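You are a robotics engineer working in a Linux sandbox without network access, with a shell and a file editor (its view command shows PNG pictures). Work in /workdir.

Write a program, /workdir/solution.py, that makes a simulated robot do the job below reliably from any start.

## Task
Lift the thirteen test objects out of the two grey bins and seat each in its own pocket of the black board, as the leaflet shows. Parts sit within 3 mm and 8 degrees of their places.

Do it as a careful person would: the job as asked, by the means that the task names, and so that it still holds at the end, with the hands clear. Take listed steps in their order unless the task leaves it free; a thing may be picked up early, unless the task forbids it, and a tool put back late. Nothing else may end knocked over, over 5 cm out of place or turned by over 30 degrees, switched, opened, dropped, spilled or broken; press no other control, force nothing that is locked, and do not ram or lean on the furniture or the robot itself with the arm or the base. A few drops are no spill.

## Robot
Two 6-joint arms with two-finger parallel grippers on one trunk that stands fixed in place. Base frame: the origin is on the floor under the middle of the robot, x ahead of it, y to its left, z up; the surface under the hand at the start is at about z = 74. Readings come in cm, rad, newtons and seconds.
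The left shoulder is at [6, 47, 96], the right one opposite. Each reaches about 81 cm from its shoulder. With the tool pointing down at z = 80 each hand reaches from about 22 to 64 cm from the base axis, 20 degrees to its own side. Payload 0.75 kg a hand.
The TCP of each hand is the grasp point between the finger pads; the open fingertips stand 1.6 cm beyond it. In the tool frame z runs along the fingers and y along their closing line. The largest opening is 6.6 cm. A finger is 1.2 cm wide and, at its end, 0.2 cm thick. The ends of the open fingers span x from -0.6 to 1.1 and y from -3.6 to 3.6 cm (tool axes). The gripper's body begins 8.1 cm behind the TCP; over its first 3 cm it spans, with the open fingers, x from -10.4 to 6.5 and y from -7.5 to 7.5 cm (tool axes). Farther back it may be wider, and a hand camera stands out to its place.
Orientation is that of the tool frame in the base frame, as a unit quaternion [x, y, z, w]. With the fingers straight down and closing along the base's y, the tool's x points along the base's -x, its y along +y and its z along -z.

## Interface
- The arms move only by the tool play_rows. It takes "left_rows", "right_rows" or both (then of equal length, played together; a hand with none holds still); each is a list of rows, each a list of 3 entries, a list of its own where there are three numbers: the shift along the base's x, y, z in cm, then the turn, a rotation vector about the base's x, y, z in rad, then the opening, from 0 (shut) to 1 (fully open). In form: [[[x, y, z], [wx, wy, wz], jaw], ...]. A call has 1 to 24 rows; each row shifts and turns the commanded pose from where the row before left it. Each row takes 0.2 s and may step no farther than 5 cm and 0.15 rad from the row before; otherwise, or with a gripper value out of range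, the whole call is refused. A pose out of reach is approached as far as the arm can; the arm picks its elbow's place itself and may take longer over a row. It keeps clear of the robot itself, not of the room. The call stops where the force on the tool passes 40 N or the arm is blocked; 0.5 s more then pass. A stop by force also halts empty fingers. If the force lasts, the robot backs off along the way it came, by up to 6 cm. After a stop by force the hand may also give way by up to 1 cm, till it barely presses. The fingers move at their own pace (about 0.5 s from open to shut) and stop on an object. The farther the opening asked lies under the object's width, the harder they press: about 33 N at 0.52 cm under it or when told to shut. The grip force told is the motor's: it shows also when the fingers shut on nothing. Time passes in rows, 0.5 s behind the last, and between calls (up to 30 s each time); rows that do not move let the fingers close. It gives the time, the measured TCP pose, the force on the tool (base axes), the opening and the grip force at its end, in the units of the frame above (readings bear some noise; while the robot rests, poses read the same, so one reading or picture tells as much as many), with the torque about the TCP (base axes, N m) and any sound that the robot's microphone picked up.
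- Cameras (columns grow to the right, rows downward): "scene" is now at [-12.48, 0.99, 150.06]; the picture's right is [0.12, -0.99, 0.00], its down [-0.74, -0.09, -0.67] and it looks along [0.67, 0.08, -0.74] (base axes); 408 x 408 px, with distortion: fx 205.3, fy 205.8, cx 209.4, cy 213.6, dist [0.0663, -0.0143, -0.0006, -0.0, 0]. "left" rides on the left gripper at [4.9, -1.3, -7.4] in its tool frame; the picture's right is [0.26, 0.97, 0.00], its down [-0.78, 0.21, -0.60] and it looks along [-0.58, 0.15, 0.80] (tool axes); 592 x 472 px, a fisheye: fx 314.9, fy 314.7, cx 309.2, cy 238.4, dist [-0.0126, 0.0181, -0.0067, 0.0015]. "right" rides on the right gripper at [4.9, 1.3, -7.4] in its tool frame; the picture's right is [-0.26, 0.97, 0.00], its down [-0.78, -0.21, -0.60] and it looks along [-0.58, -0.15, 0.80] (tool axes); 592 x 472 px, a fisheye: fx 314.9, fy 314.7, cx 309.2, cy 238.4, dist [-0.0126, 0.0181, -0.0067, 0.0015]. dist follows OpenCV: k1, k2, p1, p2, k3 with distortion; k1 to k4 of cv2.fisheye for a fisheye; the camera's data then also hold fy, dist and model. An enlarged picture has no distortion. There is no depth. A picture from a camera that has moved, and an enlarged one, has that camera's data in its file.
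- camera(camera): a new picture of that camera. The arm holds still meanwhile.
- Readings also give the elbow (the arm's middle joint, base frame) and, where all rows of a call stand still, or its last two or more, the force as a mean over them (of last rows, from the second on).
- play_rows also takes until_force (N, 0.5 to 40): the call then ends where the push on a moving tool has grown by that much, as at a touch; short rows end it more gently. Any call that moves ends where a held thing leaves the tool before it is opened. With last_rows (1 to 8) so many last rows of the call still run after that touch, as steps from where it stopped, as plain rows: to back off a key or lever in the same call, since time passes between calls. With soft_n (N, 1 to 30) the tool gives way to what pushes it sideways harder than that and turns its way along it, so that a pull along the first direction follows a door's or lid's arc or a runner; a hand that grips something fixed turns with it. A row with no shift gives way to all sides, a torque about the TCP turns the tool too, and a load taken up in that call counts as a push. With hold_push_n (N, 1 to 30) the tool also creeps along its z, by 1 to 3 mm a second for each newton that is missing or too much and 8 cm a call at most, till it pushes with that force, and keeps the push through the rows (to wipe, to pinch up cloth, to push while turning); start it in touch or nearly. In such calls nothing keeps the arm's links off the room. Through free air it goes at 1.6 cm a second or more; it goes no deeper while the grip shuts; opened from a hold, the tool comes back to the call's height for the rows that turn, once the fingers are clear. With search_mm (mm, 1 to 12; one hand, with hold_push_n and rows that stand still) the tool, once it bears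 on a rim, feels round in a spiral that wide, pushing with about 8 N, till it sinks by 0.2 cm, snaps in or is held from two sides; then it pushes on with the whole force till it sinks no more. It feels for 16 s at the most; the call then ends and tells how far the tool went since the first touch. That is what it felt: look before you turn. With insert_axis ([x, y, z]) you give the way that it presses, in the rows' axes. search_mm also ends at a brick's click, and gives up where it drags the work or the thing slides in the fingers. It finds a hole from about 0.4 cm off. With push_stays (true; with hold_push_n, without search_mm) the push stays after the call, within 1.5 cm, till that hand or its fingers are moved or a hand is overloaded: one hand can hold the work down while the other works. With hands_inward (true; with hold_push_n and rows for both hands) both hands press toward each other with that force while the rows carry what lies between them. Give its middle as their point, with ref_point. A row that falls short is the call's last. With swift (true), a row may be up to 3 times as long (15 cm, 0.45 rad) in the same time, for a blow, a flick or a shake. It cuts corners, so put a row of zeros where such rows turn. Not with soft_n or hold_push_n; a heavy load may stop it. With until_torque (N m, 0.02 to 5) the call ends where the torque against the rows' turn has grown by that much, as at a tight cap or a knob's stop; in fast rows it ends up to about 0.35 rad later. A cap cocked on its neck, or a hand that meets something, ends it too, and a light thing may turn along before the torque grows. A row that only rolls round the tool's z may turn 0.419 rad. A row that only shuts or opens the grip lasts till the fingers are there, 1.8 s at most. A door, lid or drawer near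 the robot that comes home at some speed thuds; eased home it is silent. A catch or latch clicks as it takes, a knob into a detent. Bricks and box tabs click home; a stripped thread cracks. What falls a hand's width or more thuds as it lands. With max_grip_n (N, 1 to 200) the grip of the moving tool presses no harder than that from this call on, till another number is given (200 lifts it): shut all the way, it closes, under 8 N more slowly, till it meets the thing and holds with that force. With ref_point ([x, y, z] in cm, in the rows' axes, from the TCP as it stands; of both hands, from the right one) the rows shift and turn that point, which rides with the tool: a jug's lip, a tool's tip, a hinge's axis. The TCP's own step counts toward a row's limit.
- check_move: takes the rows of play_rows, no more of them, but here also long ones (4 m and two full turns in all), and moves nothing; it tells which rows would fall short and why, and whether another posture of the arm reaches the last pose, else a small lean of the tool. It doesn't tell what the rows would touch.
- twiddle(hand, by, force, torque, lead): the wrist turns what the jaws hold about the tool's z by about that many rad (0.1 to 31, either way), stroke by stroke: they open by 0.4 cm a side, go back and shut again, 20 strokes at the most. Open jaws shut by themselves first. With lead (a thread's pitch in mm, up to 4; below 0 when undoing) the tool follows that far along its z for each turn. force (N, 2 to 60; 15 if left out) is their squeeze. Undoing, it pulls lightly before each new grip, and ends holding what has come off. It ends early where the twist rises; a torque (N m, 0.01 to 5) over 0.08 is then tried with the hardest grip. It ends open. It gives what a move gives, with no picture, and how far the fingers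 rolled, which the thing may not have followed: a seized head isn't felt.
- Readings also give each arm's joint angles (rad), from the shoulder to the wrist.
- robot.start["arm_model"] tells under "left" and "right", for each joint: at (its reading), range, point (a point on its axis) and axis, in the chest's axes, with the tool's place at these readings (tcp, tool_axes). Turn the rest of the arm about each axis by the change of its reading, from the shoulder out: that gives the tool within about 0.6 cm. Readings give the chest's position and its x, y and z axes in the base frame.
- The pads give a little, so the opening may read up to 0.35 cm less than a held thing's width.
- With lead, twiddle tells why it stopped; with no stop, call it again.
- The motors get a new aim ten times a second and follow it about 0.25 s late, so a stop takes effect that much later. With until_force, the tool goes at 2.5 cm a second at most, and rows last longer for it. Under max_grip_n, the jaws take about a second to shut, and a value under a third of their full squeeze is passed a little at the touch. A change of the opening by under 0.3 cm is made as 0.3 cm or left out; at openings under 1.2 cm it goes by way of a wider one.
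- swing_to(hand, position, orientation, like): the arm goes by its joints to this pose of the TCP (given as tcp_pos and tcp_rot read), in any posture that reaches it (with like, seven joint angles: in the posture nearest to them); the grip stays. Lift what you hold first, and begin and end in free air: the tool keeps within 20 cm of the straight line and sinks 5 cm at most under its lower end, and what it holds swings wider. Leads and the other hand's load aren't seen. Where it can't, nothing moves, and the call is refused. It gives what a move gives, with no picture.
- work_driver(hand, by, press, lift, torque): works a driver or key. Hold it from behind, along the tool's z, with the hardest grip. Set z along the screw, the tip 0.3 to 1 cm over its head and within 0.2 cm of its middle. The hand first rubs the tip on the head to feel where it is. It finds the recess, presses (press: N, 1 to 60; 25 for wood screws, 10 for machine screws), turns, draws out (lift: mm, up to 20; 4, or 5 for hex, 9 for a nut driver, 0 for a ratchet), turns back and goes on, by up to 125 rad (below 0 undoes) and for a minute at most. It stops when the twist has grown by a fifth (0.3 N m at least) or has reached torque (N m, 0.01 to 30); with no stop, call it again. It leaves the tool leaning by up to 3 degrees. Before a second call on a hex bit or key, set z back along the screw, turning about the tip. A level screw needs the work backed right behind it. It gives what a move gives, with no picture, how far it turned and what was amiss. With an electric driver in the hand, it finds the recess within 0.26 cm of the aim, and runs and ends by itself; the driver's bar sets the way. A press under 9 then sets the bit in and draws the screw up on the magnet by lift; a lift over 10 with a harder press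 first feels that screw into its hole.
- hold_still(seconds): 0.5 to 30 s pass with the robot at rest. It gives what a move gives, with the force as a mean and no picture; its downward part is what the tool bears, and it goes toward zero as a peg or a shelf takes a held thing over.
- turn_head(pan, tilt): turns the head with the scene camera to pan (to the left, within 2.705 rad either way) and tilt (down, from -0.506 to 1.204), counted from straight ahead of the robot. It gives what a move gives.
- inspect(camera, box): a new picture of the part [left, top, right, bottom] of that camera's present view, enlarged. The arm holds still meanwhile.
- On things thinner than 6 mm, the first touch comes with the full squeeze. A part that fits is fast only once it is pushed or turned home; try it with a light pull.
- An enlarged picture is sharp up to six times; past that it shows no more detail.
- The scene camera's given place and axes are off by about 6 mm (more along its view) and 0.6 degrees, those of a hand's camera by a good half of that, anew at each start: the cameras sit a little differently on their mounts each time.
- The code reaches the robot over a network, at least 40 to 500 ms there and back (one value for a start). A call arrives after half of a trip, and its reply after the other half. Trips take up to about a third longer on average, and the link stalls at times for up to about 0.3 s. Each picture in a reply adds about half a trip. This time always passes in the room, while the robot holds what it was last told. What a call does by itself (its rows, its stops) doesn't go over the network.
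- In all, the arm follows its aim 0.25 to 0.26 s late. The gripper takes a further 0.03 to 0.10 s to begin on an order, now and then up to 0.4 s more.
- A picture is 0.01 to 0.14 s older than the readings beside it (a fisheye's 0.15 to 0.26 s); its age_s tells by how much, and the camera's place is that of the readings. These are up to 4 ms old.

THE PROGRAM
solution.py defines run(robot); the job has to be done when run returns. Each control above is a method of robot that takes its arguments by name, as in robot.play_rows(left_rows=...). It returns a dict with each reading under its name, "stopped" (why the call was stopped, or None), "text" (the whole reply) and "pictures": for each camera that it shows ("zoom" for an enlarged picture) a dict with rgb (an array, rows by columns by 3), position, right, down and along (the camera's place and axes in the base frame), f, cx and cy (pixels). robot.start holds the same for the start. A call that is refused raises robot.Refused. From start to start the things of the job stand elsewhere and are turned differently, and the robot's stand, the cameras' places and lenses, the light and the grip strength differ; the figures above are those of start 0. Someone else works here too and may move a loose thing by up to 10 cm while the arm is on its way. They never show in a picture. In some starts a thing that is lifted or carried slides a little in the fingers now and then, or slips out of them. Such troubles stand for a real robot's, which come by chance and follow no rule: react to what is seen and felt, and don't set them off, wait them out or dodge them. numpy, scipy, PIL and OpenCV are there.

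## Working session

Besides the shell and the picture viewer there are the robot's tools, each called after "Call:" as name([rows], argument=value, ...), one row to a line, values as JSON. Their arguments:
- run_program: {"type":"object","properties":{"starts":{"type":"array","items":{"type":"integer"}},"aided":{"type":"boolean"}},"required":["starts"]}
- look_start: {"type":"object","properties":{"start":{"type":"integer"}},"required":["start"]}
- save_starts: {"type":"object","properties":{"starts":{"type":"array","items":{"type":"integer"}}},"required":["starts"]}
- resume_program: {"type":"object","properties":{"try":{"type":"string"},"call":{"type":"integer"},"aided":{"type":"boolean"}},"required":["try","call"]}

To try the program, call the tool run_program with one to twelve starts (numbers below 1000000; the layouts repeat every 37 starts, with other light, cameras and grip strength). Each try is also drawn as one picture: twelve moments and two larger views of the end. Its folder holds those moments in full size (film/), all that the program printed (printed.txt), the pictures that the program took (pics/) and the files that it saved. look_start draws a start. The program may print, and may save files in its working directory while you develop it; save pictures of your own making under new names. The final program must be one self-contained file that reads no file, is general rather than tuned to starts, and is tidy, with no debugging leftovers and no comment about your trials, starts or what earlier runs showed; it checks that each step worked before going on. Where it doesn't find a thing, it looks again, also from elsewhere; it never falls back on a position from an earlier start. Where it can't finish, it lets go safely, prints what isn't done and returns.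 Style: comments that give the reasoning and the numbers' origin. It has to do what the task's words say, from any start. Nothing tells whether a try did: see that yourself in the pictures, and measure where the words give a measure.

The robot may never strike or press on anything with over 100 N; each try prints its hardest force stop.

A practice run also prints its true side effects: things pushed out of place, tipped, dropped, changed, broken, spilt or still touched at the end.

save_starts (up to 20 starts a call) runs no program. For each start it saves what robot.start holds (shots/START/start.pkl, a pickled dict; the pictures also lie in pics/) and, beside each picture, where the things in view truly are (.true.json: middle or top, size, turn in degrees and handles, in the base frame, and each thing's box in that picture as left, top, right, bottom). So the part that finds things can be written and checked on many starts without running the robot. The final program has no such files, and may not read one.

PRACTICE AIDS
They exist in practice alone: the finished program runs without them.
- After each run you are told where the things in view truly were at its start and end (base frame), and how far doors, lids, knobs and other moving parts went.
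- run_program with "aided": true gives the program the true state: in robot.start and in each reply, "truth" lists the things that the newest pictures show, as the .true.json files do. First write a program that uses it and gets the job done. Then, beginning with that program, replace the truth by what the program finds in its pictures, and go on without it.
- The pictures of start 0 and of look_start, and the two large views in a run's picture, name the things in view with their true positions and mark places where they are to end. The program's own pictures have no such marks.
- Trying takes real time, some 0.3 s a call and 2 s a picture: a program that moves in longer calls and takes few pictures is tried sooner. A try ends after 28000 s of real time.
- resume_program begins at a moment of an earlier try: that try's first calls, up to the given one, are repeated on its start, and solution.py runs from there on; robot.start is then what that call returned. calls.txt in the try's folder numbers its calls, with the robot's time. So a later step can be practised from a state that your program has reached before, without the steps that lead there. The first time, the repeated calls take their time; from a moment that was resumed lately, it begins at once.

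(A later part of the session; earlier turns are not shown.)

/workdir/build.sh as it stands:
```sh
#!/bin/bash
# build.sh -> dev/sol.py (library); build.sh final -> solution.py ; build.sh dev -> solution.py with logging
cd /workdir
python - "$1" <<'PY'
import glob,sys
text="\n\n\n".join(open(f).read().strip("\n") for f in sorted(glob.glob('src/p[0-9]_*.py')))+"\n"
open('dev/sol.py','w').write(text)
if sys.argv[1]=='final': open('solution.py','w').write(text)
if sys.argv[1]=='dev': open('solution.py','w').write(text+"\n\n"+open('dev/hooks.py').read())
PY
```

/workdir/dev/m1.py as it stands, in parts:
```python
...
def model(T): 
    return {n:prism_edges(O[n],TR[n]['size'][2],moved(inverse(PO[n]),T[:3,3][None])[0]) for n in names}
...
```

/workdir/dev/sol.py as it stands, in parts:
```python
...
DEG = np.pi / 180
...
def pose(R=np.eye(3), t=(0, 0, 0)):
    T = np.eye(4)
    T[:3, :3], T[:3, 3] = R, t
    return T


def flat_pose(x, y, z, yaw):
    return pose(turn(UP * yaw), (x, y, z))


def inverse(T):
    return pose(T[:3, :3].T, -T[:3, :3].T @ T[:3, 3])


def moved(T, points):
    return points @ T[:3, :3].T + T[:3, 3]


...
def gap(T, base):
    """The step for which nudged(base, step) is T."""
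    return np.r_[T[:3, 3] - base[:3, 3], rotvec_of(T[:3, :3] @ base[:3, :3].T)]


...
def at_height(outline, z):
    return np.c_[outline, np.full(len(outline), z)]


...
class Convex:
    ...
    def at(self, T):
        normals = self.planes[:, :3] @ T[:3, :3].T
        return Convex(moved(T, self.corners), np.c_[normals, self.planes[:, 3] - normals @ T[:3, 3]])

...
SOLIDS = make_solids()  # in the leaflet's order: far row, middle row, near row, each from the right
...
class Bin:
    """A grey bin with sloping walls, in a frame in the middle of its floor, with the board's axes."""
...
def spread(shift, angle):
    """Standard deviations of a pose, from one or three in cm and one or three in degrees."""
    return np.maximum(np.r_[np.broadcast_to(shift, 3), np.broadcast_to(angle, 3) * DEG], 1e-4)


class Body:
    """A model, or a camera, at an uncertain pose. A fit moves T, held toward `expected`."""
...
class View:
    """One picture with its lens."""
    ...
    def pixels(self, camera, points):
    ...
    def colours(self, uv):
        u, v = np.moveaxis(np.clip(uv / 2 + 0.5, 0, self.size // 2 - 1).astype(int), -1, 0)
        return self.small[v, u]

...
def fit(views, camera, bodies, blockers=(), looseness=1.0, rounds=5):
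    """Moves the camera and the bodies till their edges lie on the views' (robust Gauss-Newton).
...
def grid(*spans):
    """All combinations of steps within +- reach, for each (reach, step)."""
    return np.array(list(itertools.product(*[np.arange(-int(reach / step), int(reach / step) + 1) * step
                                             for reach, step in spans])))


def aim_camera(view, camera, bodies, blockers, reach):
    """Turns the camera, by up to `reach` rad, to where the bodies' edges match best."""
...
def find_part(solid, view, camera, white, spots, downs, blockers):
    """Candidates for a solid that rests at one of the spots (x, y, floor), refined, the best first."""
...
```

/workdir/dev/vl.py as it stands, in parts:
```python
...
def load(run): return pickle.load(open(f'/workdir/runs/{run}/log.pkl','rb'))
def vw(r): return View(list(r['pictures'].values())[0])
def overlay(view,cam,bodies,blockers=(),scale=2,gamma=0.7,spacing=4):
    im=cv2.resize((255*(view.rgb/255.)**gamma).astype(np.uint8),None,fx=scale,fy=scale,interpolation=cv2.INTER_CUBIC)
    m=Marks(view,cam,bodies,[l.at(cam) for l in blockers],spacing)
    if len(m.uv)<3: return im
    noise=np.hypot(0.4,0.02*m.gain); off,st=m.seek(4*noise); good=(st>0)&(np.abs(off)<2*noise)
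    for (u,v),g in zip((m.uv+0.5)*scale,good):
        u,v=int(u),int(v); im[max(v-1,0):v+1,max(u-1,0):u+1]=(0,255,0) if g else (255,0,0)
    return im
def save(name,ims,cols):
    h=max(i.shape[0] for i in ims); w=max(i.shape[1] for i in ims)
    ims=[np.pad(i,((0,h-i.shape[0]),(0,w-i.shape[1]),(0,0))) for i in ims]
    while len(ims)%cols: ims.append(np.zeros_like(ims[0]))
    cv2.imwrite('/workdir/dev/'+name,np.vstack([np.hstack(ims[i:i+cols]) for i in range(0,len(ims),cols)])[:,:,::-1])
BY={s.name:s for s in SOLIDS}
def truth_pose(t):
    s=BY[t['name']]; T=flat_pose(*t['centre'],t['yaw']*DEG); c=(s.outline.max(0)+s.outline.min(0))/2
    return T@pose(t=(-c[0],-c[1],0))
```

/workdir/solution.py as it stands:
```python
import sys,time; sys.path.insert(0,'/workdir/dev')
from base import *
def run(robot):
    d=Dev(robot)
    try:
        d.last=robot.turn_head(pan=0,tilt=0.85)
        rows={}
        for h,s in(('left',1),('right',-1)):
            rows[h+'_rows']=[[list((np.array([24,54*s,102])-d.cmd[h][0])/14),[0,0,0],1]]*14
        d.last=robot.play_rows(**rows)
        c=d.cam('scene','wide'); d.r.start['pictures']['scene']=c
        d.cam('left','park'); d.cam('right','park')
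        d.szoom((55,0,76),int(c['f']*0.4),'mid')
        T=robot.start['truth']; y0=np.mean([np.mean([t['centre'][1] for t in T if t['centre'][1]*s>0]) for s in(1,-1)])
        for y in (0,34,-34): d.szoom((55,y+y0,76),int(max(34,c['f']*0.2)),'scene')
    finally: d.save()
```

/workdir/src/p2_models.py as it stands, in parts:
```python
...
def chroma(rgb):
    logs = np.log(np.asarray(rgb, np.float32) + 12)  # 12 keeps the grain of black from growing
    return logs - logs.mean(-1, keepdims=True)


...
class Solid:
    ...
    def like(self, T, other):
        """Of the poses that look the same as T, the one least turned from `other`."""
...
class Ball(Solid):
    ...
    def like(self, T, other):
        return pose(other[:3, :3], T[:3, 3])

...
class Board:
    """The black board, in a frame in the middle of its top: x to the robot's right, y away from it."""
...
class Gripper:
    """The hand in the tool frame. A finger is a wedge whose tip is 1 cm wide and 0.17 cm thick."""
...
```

```bash
cd /workdir/dev; cat > v3.py <<'EOF'
from vl import *
SC=pickle.load(open('sc.pkl','rb')); ims=[]; col={s:[] for s in SOLIDS}; found={}
for s in (1,2,3,6,7):
    L=load(f'007_start{s}'); V=[vw(r) for t,r in L if t=='scene']; C,B,bins=SC[s]
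    truth={t['name']:t for t in L[0][1]['truth']}
    board=Body(Board(),B); bins=[Body(Bin(),T) for T in bins]
    g=grid((16,1),(10,1)); top=np.median(V[0].colours(V[0].pixels(C,moved(B,at_height(g,0)))),0)
    done={}; t0=time.time()
    cands=[]
    for v,k in zip(V[1:],bins):
        g=grid((10,1),(10,1)); fl=np.median(v.colours(v.pixels(C,moved(k.T,at_height(g,0)))),0)
        white=chroma(fl)-chroma((128,131,136))
        if k is bins[0]: print('start',s,'top',top,chroma(top),'floor',fl,chroma(fl))
        spots=moved(k.T,at_height(grid((11.5,0.22),(12,0.22)),0)); spots[:,2]=Bin.FLOOR_Z
        for so in SOLIDS:
            t1=time.time(); c=find_part(so,v,C,white,spots,so.downs[:1],k.lumps)
            cands+=[(b,v,white,time.time()-t1) for b in c]
    errs=[]
    for so in SOLIDS:
        mine=sorted([c for c in cands if c[0].model is so],key=lambda c:-c[0].score)
        if not mine: print('  ',so.name,'none'); continue
        b,v,white,dt=mine[0]; T=truth_pose(truth[so.name]); e=gap(so.like(b.T,T),T)
        other=[c[0] for c in mine if np.linalg.norm(c[0].T[:3,3]-b.T[:3,3])>1.5]
        pts=np.vstack([moved(b.T, l.centre + 0.6 * (l.corners - l.centre)) for l in so.lumps])
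        col[so].append(np.median(chroma(v.colours(v.pixels(C,pts)))-white,0))
        print('   %-18s'%so.name,'score %.2f sup %.2f shown %.2f'%(b.score,b.support,b.shown),'next %.2f'%(other[0].score if other else 0),e[:2].round(2),round(e[5]/DEG,1),'%.1fs'%dt)
        done[so]=b
    print(time.time()-t0)
    if s in(1,2,3): ims+=[overlay(v,C,list(done.values()),scale=1.6,spacing=3) for v in V[1:]]
for so in SOLIDS: print(so.name,np.median(col[so],0),np.std(col[so],0),so.chroma)
save('a.png',ims,3)
EOF
python v3.py
```

```text
start 1 top [68.798 65.199 62.64 ] [ 0.042 -0.004 -0.038] floor [137.796 132.975 130.4  ] [ 0.028 -0.005 -0.023]
   oval block         score 0.74 sup 0.91 shown 1.00 next 0.25 [-0.34 -0.84] 1.8 0.2s
   triangle block     score 0.80 sup 0.97 shown 1.00 next 0.00 [-0.57 -0.82] -0.6 0.2s
   small skittle      score 0.59 sup 0.59 shown 1.00 next 0.31 [-0.48 -0.94] -0.0 0.2s
   cross block        score 0.77 sup 0.83 shown 1.00 next 0.00 [-0.54 -0.84] -0.0 0.2s
   test bar           score 0.95 sup 0.98 shown 1.00 next 0.26 [-0.57 -0.81] 0.2 0.4s
   wooden ball        score 0.89 sup 0.99 shown 1.00 next 0.20 [-0.29 -0.91] 0.0 0.0s
   t-shaped block     score 0.67 sup 0.85 shown 1.00 next 0.00 [-0.36 -0.91] 0.6 0.3s
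   wooden spool       score 0.62 sup 0.67 shown 1.00 next 0.26 [-0.54 -0.86] -0.0 0.2s
   test cube          score 0.76 sup 0.89 shown 1.00 next 0.34 [-0.56 -0.85] 0.3 0.1s
   rubber slab        score 0.86 sup 0.86 shown 1.00 next 0.56 [-0.6 -0.9] -0.5 0.8s
   hexagon block      score 0.77 sup 0.89 shown 1.00 next 0.00 [-0.28 -0.81] 1.0 0.1s
   half-round block   score 0.91 sup 0.95 shown 1.00 next 0.20 [-0.33 -0.93] -0.9 0.4s
   steel cylinder     score 0.79 sup 0.79 shown 1.00 next 0.43 [-0.34 -0.87] 0.0 0.2s
5.155645132064819
start 2 top [54.732 55.521 58.059] [-0.02  -0.008  0.029] floor [107.853 110.983 117.078] [-0.033 -0.008  0.041]
   oval block         score 0.81 sup 0.98 shown 1.00 next 0.00 [-0.07  0.21] -1.6 0.2s
   triangle block     score 0.77 sup 0.97 shown 1.00 next 0.21 [0.52 0.16] 0.3 0.4s
   small skittle      score 0.60 sup 0.60 shown 0.94 next 0.35 [-0.02  0.19] 0.0 0.2s
   cross block        score 0.77 sup 0.84 shown 1.00 next 0.00 [0.51 0.24] 0.3 0.2s
   test bar           score 0.84 sup 0.92 shown 1.00 next 0.19 [0.48 0.22] -0.2 0.3s
   wooden ball        score 0.85 sup 0.95 shown 1.00 next 0.21 [0.01 0.14] 0.0 0.0s
   t-shaped block     score 0.70 sup 0.92 shown 1.00 next 0.00 [-0.04  0.14] 0.3 0.3s
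   wooden spool       score 0.58 sup 0.65 shown 1.00 next 0.19 [0.61 0.11] 0.0 0.2s
   test cube          score 0.81 sup 0.95 shown 1.00 next 0.16 [0.41 0.24] 0.5 0.1s
   rubber slab        score 0.92 sup 0.92 shown 1.00 next 0.41 [0.59 0.2 ] 1.0 0.8s
   hexagon block      score 0.79 sup 0.89 shown 1.00 next 0.00 [0.07 0.24] 0.1 0.1s
   half-round block   score 0.82 sup 0.87 shown 0.97 next 0.25 [0.06 0.15] 0.4 0.7s
   steel cylinder     score 0.42 sup 0.42 shown 1.00 next 0.38 [-0.12 -0.05] -0.0 0.4s
6.506283760070801
start 3 top [65.841 73.374 79.922] [-0.086  0.006  0.08 ] floor [124.486 140.152 152.5  ] [-0.098  0.01   0.088]
   oval block         score 0.77 sup 0.97 shown 1.00 next 0.30 [ 0.27 -0.53] -1.6 0.2s
   triangle block     score 0.75 sup 0.95 shown 1.00 next 0.25 [ 0.2  -0.57] 0.1 0.1s
   small skittle      score 0.59 sup 0.59 shown 1.00 next 0.30 [ 0.15 -0.54] -0.0 0.2s
   cross block        score 0.84 sup 0.97 shown 1.00 next 0.22 [ 0.21 -0.54] 0.6 0.1s
   test bar           score 0.84 sup 0.96 shown 1.00 next 0.25 [ 0.24 -0.5 ] 0.2 0.2s
   wooden ball        score 0.80 sup 0.91 shown 1.00 next 0.27 [ 0.23 -0.56] 0.0 0.0s
   t-shaped block     score 0.60 sup 0.74 shown 1.00 next 0.00 [ 0.19 -0.61] 0.3 0.2s
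   wooden spool       score 0.55 sup 0.65 shown 1.00 next 0.17 [ 0.25 -0.55] 0.0 0.1s
   test cube          score 0.78 sup 0.93 shown 1.00 next 0.16 [ 0.21 -0.55] 0.1 0.1s
   rubber slab        score 0.69 sup 0.69 shown 1.00 next 0.47 [ 0.22 -0.54] 0.4 0.6s
   hexagon block      score 0.83 sup 0.94 shown 1.00 next 0.00 [ 0.21 -0.58] 0.1 0.0s
   half-round block   score 0.86 sup 0.91 shown 1.00 next 0.19 [ 0.16 -0.54] -0.2 0.3s
   steel cylinder     score 0.63 sup 0.63 shown 0.88 next 0.38 [ 0.26 -0.52] 0.0 0.1s
3.6385416984558105
start 6 top [56.649 58.586 61.472] [-0.032 -0.004  0.036] floor [109.835 114.006 122.138] [-0.043 -0.01   0.053]
   oval block         score 0.74 sup 0.90 shown 1.00 next 0.00 [ 0.4 -0.1] -0.8 0.1s
   triangle block     score 0.79 sup 0.97 shown 1.00 next 0.15 [ 0.64 -0.09] 0.6 0.1s
   small skittle      score 0.66 sup 0.66 shown 1.00 next 0.35 [ 0.43 -0.06] 0.0 0.2s
   cross block        score 0.74 sup 0.80 shown 1.00 next 0.00 [ 0.72 -0.05] 0.5 0.1s
   test bar           score 0.84 sup 0.92 shown 1.00 next 0.20 [ 0.66 -0.1 ] 0.6 0.2s
   wooden ball        score 0.86 sup 0.95 shown 1.00 next 0.23 [ 0.35 -0.15] 0.0 0.0s
   t-shaped block     score 0.61 sup 0.82 shown 1.00 next 0.00 [ 0.4  -0.08] 0.3 0.2s
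   wooden spool       score 0.64 sup 0.69 shown 1.00 next 0.14 [ 0.72 -0.07] -0.0 0.1s
   test cube          score 0.84 sup 0.97 shown 1.00 next 0.18 [ 0.71 -0.06] 0.3 0.1s
   rubber slab        score 0.82 sup 0.82 shown 1.00 next 0.49 [ 0.72 -0.06] 0.7 0.5s
   hexagon block      score 0.82 sup 0.95 shown 0.84 next 0.04 [ 0.45 -0.15] 0.1 0.1s
   half-round block   score 0.91 sup 0.96 shown 1.00 next 0.17 [ 0.31 -0.11] -0.7 0.4s
   steel cylinder     score 0.72 sup 0.72 shown 1.00 next 0.40 [ 0.32 -0.18] 0.0 0.1s
3.427069664001465
start 7 top [77.067 74.413 75.312] [ 0.017 -0.014 -0.003] floor [146.277 144.091 145.707] [ 0.006 -0.008  0.002]
   oval block         score 0.79 sup 0.95 shown 1.00 next 0.00 [ 0.76 -0.08] -0.9 0.1s
   triangle block     score 0.77 sup 0.96 shown 1.00 next 0.14 [0.4  0.09] 0.1 0.1s
   small skittle      score 0.64 sup 0.64 shown 1.00 next 0.32 [ 0.57 -0.07] -0.0 0.1s
   cross block        score 0.83 sup 0.94 shown 1.00 next 0.38 [ 0.4  -0.07] -0.2 0.1s
   test bar           score 0.85 sup 0.95 shown 0.87 next 0.24 [0.41 0.01] -0.0 0.4s
   wooden ball        score 0.80 sup 0.92 shown 1.00 next 0.18 [ 0.76 -0.03] 0.0 0.0s
   t-shaped block     score 0.69 sup 0.88 shown 1.00 next 0.00 [ 0.69 -0.13] -0.5 0.2s
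   wooden spool       score 0.62 sup 0.71 shown 1.00 next 0.16 [0.42 0.05] 0.0 0.1s
   test cube          score 0.73 sup 0.88 shown 1.00 next 0.14 [ 0.43 -0.04] -1.6 0.1s
   rubber slab        score 0.80 sup 0.80 shown 1.00 next 0.40 [0.36 0.04] -0.3 0.7s
   hexagon block      score 0.80 sup 0.90 shown 1.00 next 0.18 [ 0.74 -0.1 ] -1.3 0.1s
   half-round block   score 0.92 sup 0.96 shown 1.00 next 0.21 [ 0.69 -0.11] 1.1 0.3s
   steel cylinder     score 0.79 sup 0.79 shown 0.80 next 0.39 [0.73 0.06] 0.0 0.1s
3.814992904663086
oval block [-0.46   0.241  0.22 ] [0.008 0.004 0.007] [-0.641  0.352  0.289]
triangle block [-0.241  0.314 -0.073] [0.007 0.003 0.007] [-0.305  0.448 -0.143]
small skittle [ 0.022  0.006 -0.03 ] [0.003 0.005 0.004] [ 0.02   0.01  -0.031]
cross block [ 0.404  0.237 -0.647] [0.012 0.009 0.019] [ 0.482  0.326 -0.808]
test bar [ 0.301 -0.029 -0.271] [0.014 0.002 0.016] [ 0.363 -0.018 -0.345]
wooden ball [ 0.412 -0.11  -0.297] [0.007 0.003 0.006] [ 0.525 -0.136 -0.389]
t-shaped block [ 0.035 -0.262  0.221] [0.003 0.007 0.005] [ 0.08 -0.38  0.3 ]
wooden spool [ 0.226  0.029 -0.253] [0.009 0.002 0.009] [ 0.262  0.061 -0.323]
test cube [ 0.58  -0.253 -0.327] [0.008 0.002 0.009] [ 0.782 -0.322 -0.46 ]
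rubber slab [-0.029 -0.017  0.046] [0.01  0.003 0.008] [-0.025 -0.008  0.033]
hexagon block [-0.363 -0.037  0.396] [0.003 0.004 0.005] [-0.468 -0.052  0.52 ]
half-round block [ 0.219 -0.148 -0.065] [0.002 0.007 0.005] [ 0.256 -0.18  -0.076]
steel cylinder [-0.027  0.004  0.024] [0.005 0.003 0.005] [0. 0. 0.]
```

View /workdir/dev/a.png

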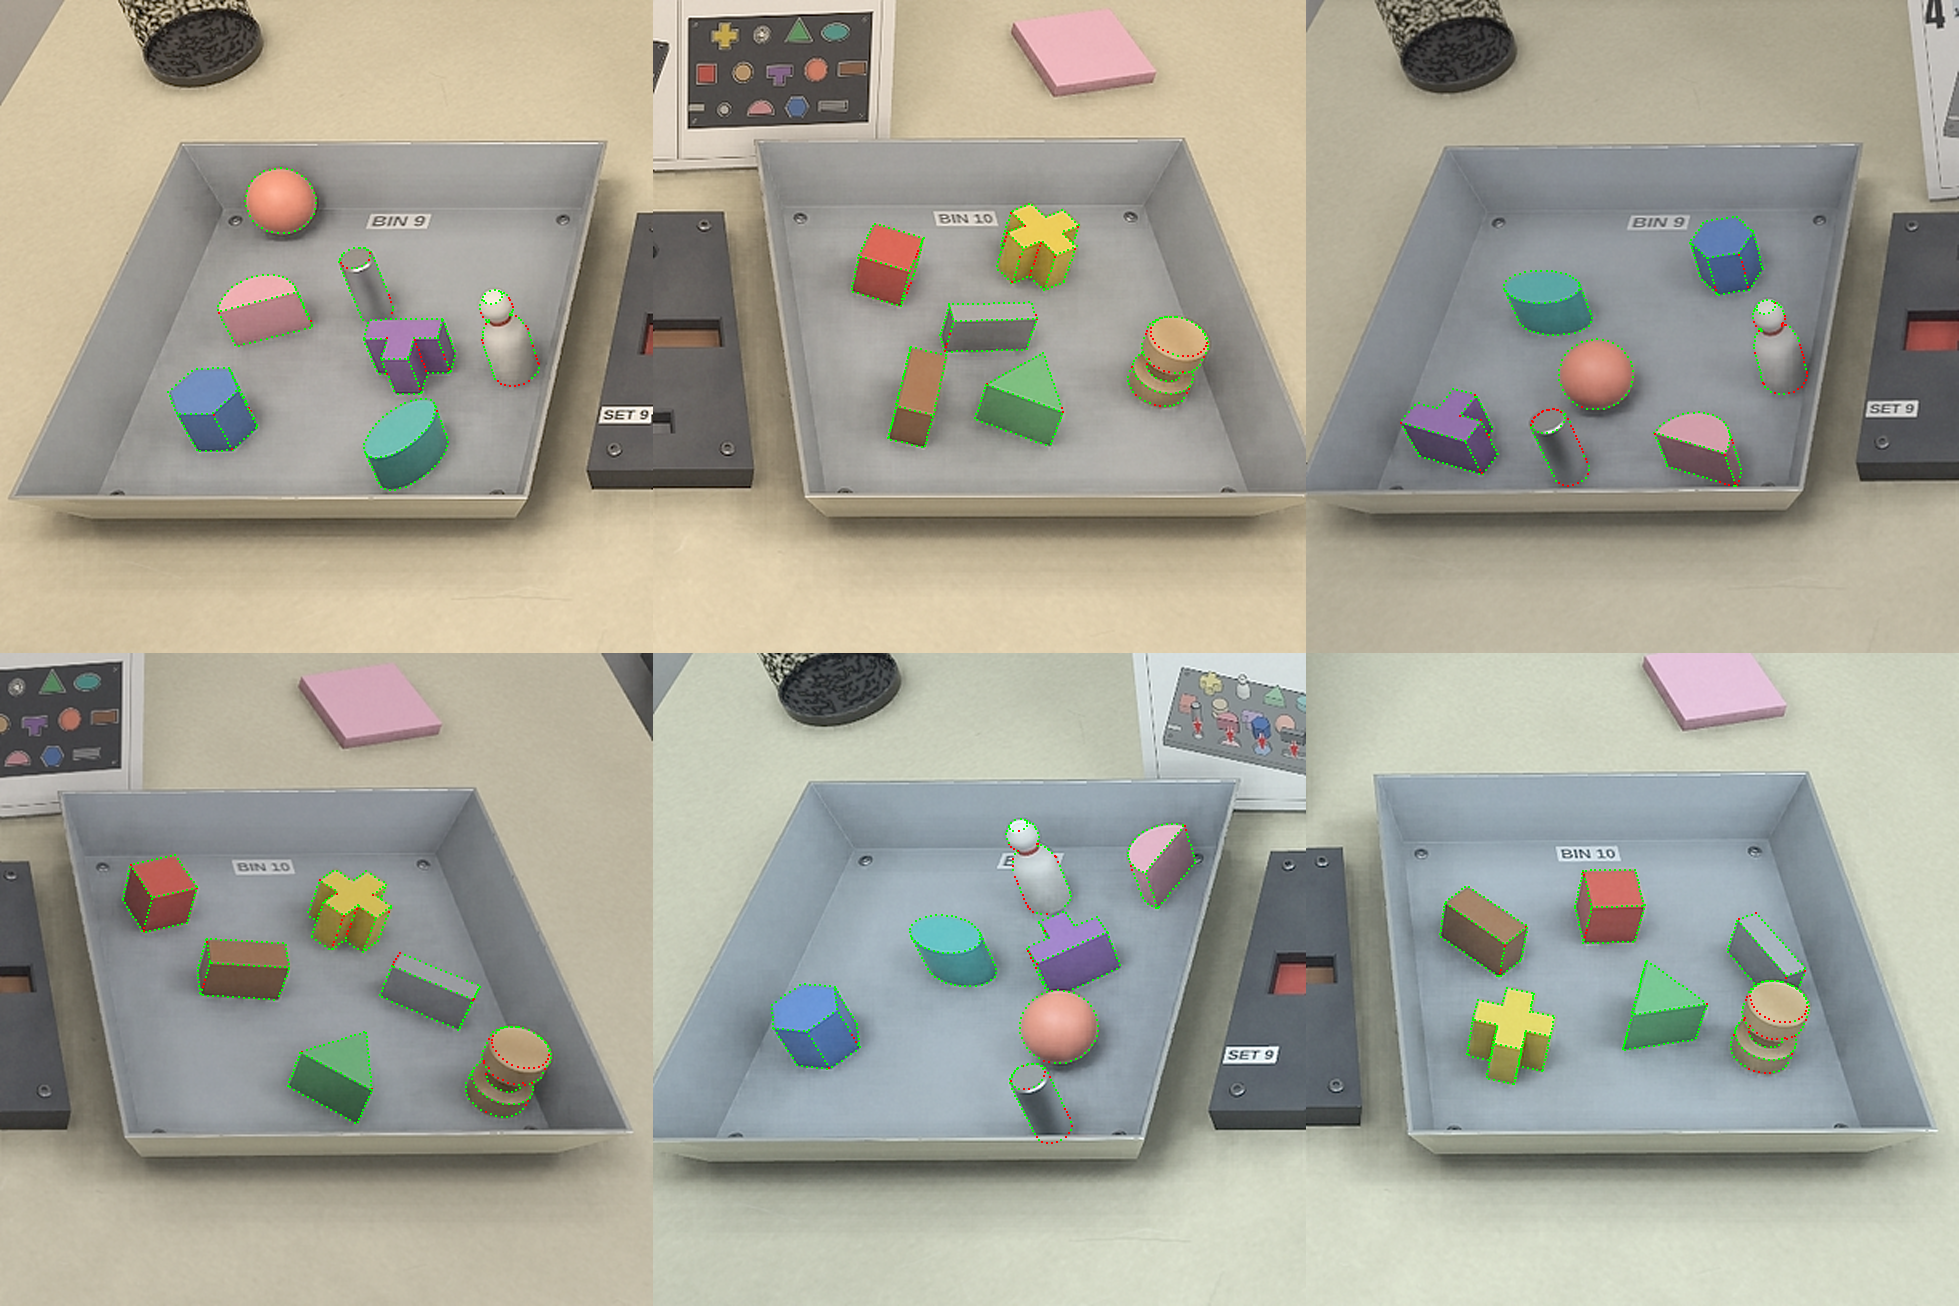

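```bash
cd /workdir/dev; cat > v4.py <<'EOF'
from vl import *
L=load('005_start0'); B=flat_pose(55.04,5.05,75.8,-90*DEG)
truth={t['name']:t for t in L[0][1]['truth']}
parts={s:Body(s,truth_pose(truth[s.name]),spread((.05,.05,0),(0,0,.5))) for s in SOLIDS}
fixed=[Body(Board(),B)]+[Body(Bin(),B@pose(t=(sg*Bin.OFFSET,0,Bin.FLOOR_Z-Board.TOP_Z))) for sg in(-1,1)]
out=[]; cam=None
for t,r in L:
    if t=='bin' or t.startswith('obj'):
        v=vw(r); h=r['cam']; st=r['state']
        if v.fisheye is not None:
            cam=Body(None,v.given,spread(0.7,3))
            g=Gripper(1 if h=='left' else -1); tool=pose(Rotation.from_quat(st[h+'_tcp_rot']).as_matrix(),st[h+'_tcp_pos']); bl=[l.at(inverse(v.given)@tool) for l in g.lumps]
            bodies=fixed+list(parts.values())
            for b in bodies: b.T=b.expected
            t0=time.time(); aim_camera(v,cam,bodies,bl,8*DEG); sup=fit([v],cam,bodies,bl,looseness=0.4)
            print(t,h,round(sup,2),gap(cam.T,v.given)*[1,1,1,57,57,57],round(time.time()-t0,2),[ (b.model.name[:4],round(b.support,2)) for b in bodies if b.shown>.3])
        out.append((t,r['pictures'],cam.T,{s.name:b.T for s,b in parts.items()}))
pickle.dump(out,open('objviews.pkl','wb'))
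print([o[0] for o in out])
ims=[]
for t,p,C,P in out:
    if t[4:] in('small skittle','wooden spool','steel cylinder'):
        v=View(list(p.values())[0]); ims.append(overlay(v,C,[Body(BY[t[4:]],P[t[4:]])],scale=1.0,spacing=8))
print(len(ims)); save('a.png',ims[:9],3)
EOF
python v4.py
```

```text
bin left 0.67 [-0.103 -0.252  0.097  1.205 -1.755  0.187] 0.45 [('boar', np.float64(0.72)), ('bin', np.float64(0.55)), ('oval', np.float64(0.74)), ('smal', np.float64(0.48)), ('wood', np.float64(0.99)), ('t-sh', np.float64(0.82)), ('hexa', np.float64(0.76)), ('half', np.float64(0.73)), ('stee', np.float64(0.39))]
bin left 0.71 [-0.232 -0.072  0.233  0.793 -1.419 -0.667] 0.37 [('bin', np.float64(0.46)), ('oval', np.float64(0.58)), ('smal', np.float64(0.81)), ('wood', np.float64(0.94)), ('t-sh', np.float64(0.8)), ('hexa', np.float64(0.9)), ('half', np.float64(0.86))]
bin left 0.65 [-0.233 -0.098  0.134  0.901 -1.602 -0.185] 0.35 [('boar', np.float64(0.71)), ('bin', np.float64(0.51)), ('t-sh', np.float64(0.67)), ('hexa', np.float64(0.81)), ('stee', np.float64(0.58))]
bin right 0.69 [ 0.155  0.274  0.282 -1.9    0.241  0.382] 0.36 [('boar', np.float64(0.82)), ('bin', np.float64(0.58)), ('tria', np.float64(0.89)), ('cros', np.float64(0.71)), ('test', np.float64(0.87)), ('wood', np.float64(0.46)), ('test', np.float64(0.74)), ('rubb', np.float64(0.48))]
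bin right 0.68 [ 0.204  0.144  0.227 -1.555  0.185  0.998] 0.39 [('bin', np.float64(0.41)), ('tria', np.float64(0.87)), ('cros', np.float64(0.84)), ('test', np.float64(0.88)), ('wood', np.float64(0.59)), ('test', np.float64(0.9)), ('rubb', np.float64(0.72))]
bin right 0.71 [ 0.191  0.181  0.334 -1.621  0.53   0.876] 0.33 [('bin', np.float64(0.35)), ('tria', np.float64(0.95)), ('cros', np.float64(0.83)), ('test', np.float64(0.97)), ('test', np.float64(0.93))]
['bin', 'bin', 'obj small skittle', 'obj oval block', 'obj wooden ball', 'obj steel cylinder', 'obj half-round block', 'bin', 'obj t-shaped block', 'obj hexagon block', 'bin', 'bin', 'obj test cube', 'obj wooden spool', 'obj test bar', 'obj rubber slab', 'bin', 'obj cross block', 'obj triangle block']
3
```

View /workdir/dev/a.png

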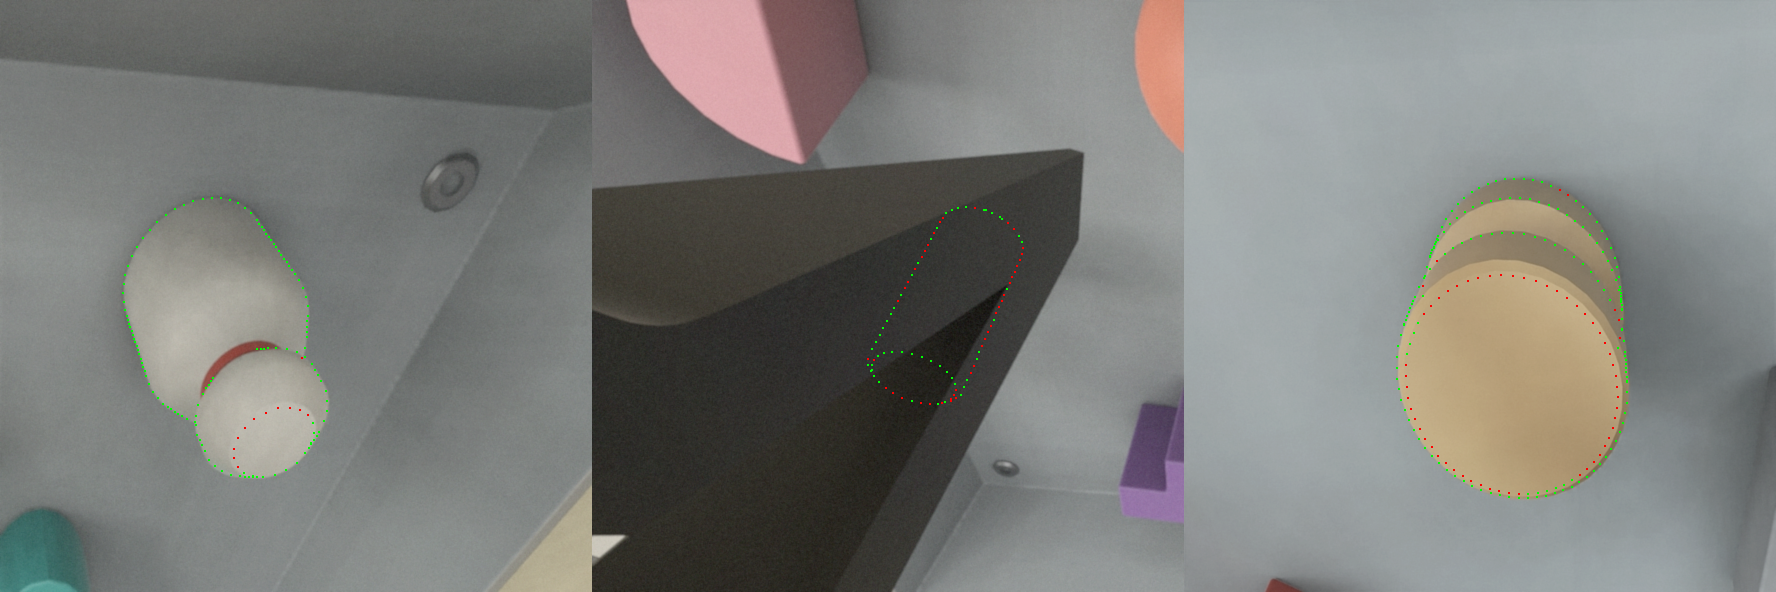

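```bash
cd /workdir
python - <<'EOF'
import numpy as np
ch={'oval':[-0.46,0.241,0.22],'tri':[-0.241,0.314,-0.073],'sk':[0.022,0.006,-0.03],'cross':[0.404,0.237,-0.647],'bar':[0.301,-0.029,-0.271],'ball':[0.412,-0.11,-0.297],'T':[0.035,-0.262,0.221],'spool':[0.226,0.029,-0.253],'cube':[0.58,-0.253,-0.327],'slab':[-0.029,-0.017,0.046],'hex':[-0.363,-0.037,0.396],'half':[0.219,-0.148,-0.065],'cyl':[-0.027,0.004,0.024]}
mx={'oval':150,'tri':145,'sk':190,'cross':195,'bar':130,'ball':205,'T':140,'spool':180,'cube':175,'slab':112,'hex':160,'half':200,'cyl':125}
for k,c in ch.items():
    c=np.array(c); print(k,tuple(int(x) for x in np.round((mx[k]+12)*np.exp(c-c.max())-12)))
import pickle
s=pickle.load(open('/workdir/shots/3/start.pkl','rb'))
print([k for k in s]); 
for k,v in s['arm_model']['left'].items(): print(k,v)
print(s['pictures']['left']['position'],s['pictures']['left']['right'],s['left_joint angles'],s['left_tcp_pos'],s['left_tcp_rot'])
import json,glob
for i in range(12):
    t=json.load(open(glob.glob(f'/workdir/shots/{i}/pics/*scene.true.json')[0])); t=t if isinstance(t,list) else t.get('things',t)
    P=np.array([x['centre'] for x in t if 'leaflet' not in x['name'] and 'note' not in x['name']]); l=P[P[:,1]>0]; r=P[P[:,1]<0]
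    print(i,len(P),'y0 range',round(max(l[:,1].max()-33.5,r[:,1].max()+33.5)-10.6,1),round(min(l[:,1].min()-33.5,r[:,1].min()+33.5)+10.6,1),'x',P[:,0].min(),P[:,0].max(),[(x['name'],x['centre'],x.get('yaw')) for x in t if 'leaflet' in x['name']])
EOF
```

```text
oval (68, 150, 147)
tri (78, 145, 95)
sk (190, 187, 180)
cross (195, 163, 60)
bar (130, 90, 68)
ball (205, 117, 95)
T (114, 82, 140)
spool (180, 146, 107)
cube (175, 69, 63)
slab (103, 104, 112)
hex (69, 100, 160)
half (200, 135, 148)
cyl (118, 122, 125)
['stopped', 'text', 'time', 'left_tcp_pos', 'left_tcp_rot', 'left_force', 'left_moment', 'left_width', 'left_grasp_force', 'left_joint angles', 'left_elbow', 'right_tcp_pos', 'right_tcp_rot', 'right_force', 'right_moment', 'right_width', 'right_grasp_force', 'right_joint angles', 'right_elbow', 'chest position', 'chest axes', 'head pan, tilt', 'pictures', 'arm_model']
at [0.67544, -0.011, 0.00017, 1.54723, 0.00209, 1.62106, 0.67073]
range [[-3.05433, 3.05433], [-1.81514, 1.22173], [0.0, 0.0], [0.03491, 3.10669], [-3.05433, 3.05433], [-1.8326, 2.19911], [-3.05433, 3.05433]]
point [[6.0, 47.0, -4.8], [6.0, 47.0, 0.0], [6.0, 47.0, 0.0], [10.39, 43.48, 30.06], [25.99, 30.98, 30.76], [33.79, 24.74, 31.1], [33.64, 24.82, 20.63]]
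axis [[0.0, 0.0, -1.0], [0.6253, 0.7804, 0.0], [0.0, 0.0, 0.0], [0.6253, 0.7804, 0.0], [-0.7799, 0.6249, -0.0346], [0.6254, 0.7803, -0.0021], [0.0136, -0.0082, 0.9999]]
slides [False, False, False, False, False, False, False]
tcp [33.52, 24.9, 11.13]
tool_axes [[-0.9999, 0.0041, 0.0128], [0.0042, 1.0, 0.0082], [-0.0128, 0.0082, -0.9999]]
[ 28.79  23.57 114.45] [-0.2526  0.9675  0.0116] [0.675, -0.01, 0.0, 1.548, 0.002, 1.621, 0.67] [33.52, 24.89, 107.14] [0.002, 1.0, 0.004, -0.006]
0 13 y0 range 3.4 5.1 x 45.6 64.1 []
1 13 y0 range 1.4 5.5 x 46.3 65.9 []
2 13 y0 range -2.6 -0.0 x 45.1 62.1 []
3 13 y0 range 7.3 11.6 x 44.2 64.3 []
4 13 y0 range 3.3 4.7 x 47.3 63.8 []
5 13 y0 range 0.9 7.2 x 44.5 65.1 []
6 13 y0 range -5.1 -3.4 x 45.0 64.1 []
7 13 y0 range 8.2 10.4 x 43.7 64.2 []
8 13 y0 range 3.1 9.0 x 45.2 62.7 []
9 13 y0 range 2.1 7.6 x 46.2 64.3 []
10 13 y0 range 5.0 7.5 x 49.7 70.1 []
11 13 y0 range -6.0 -4.2 x 44.2 65.0 []
```

```bash
cd /workdir/dev; cat > v5.py <<'EOF'
from vl import *
ims=[]
for i in range(12):
    s=pickle.load(open(f'/workdir/shots/{i}/start.pkl','rb')); p=s['pictures']['scene']; v=View(p)
    # dark blob nearest to the expected place
    g=grid((20,.25),(35,.25))+[55,0]; P=at_height(g,75.8); loc=(P-v.given[:3,3])@v.given[:3,:3]; xy=loc[:,:2]/loc[:,2:]; r2=(xy**2).sum(1,keepdims=True)
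    uv=xy*(1+p['dist'][0]*r2+p['dist'][1]*r2**2)*v.f+v.centre
    im=cv2.remap(v.rgb,uv.reshape(161,281,2).astype(np.float32),None,cv2.INTER_LINEAR)[::-1,::-1].copy()
    im[80,:]=im[80,:]//2+[120,0,0]; im[:,140]=im[:,140]//2+[120,0,0]
    cv2.putText(im,str(i),(5,20),0,.6,(0,0,255),2); ims.append(cv2.resize(im,None,fx=1.6,fy=1.6))
save('a.png',ims,4)
EOF
python v5.py
```

```text
(no output)
```

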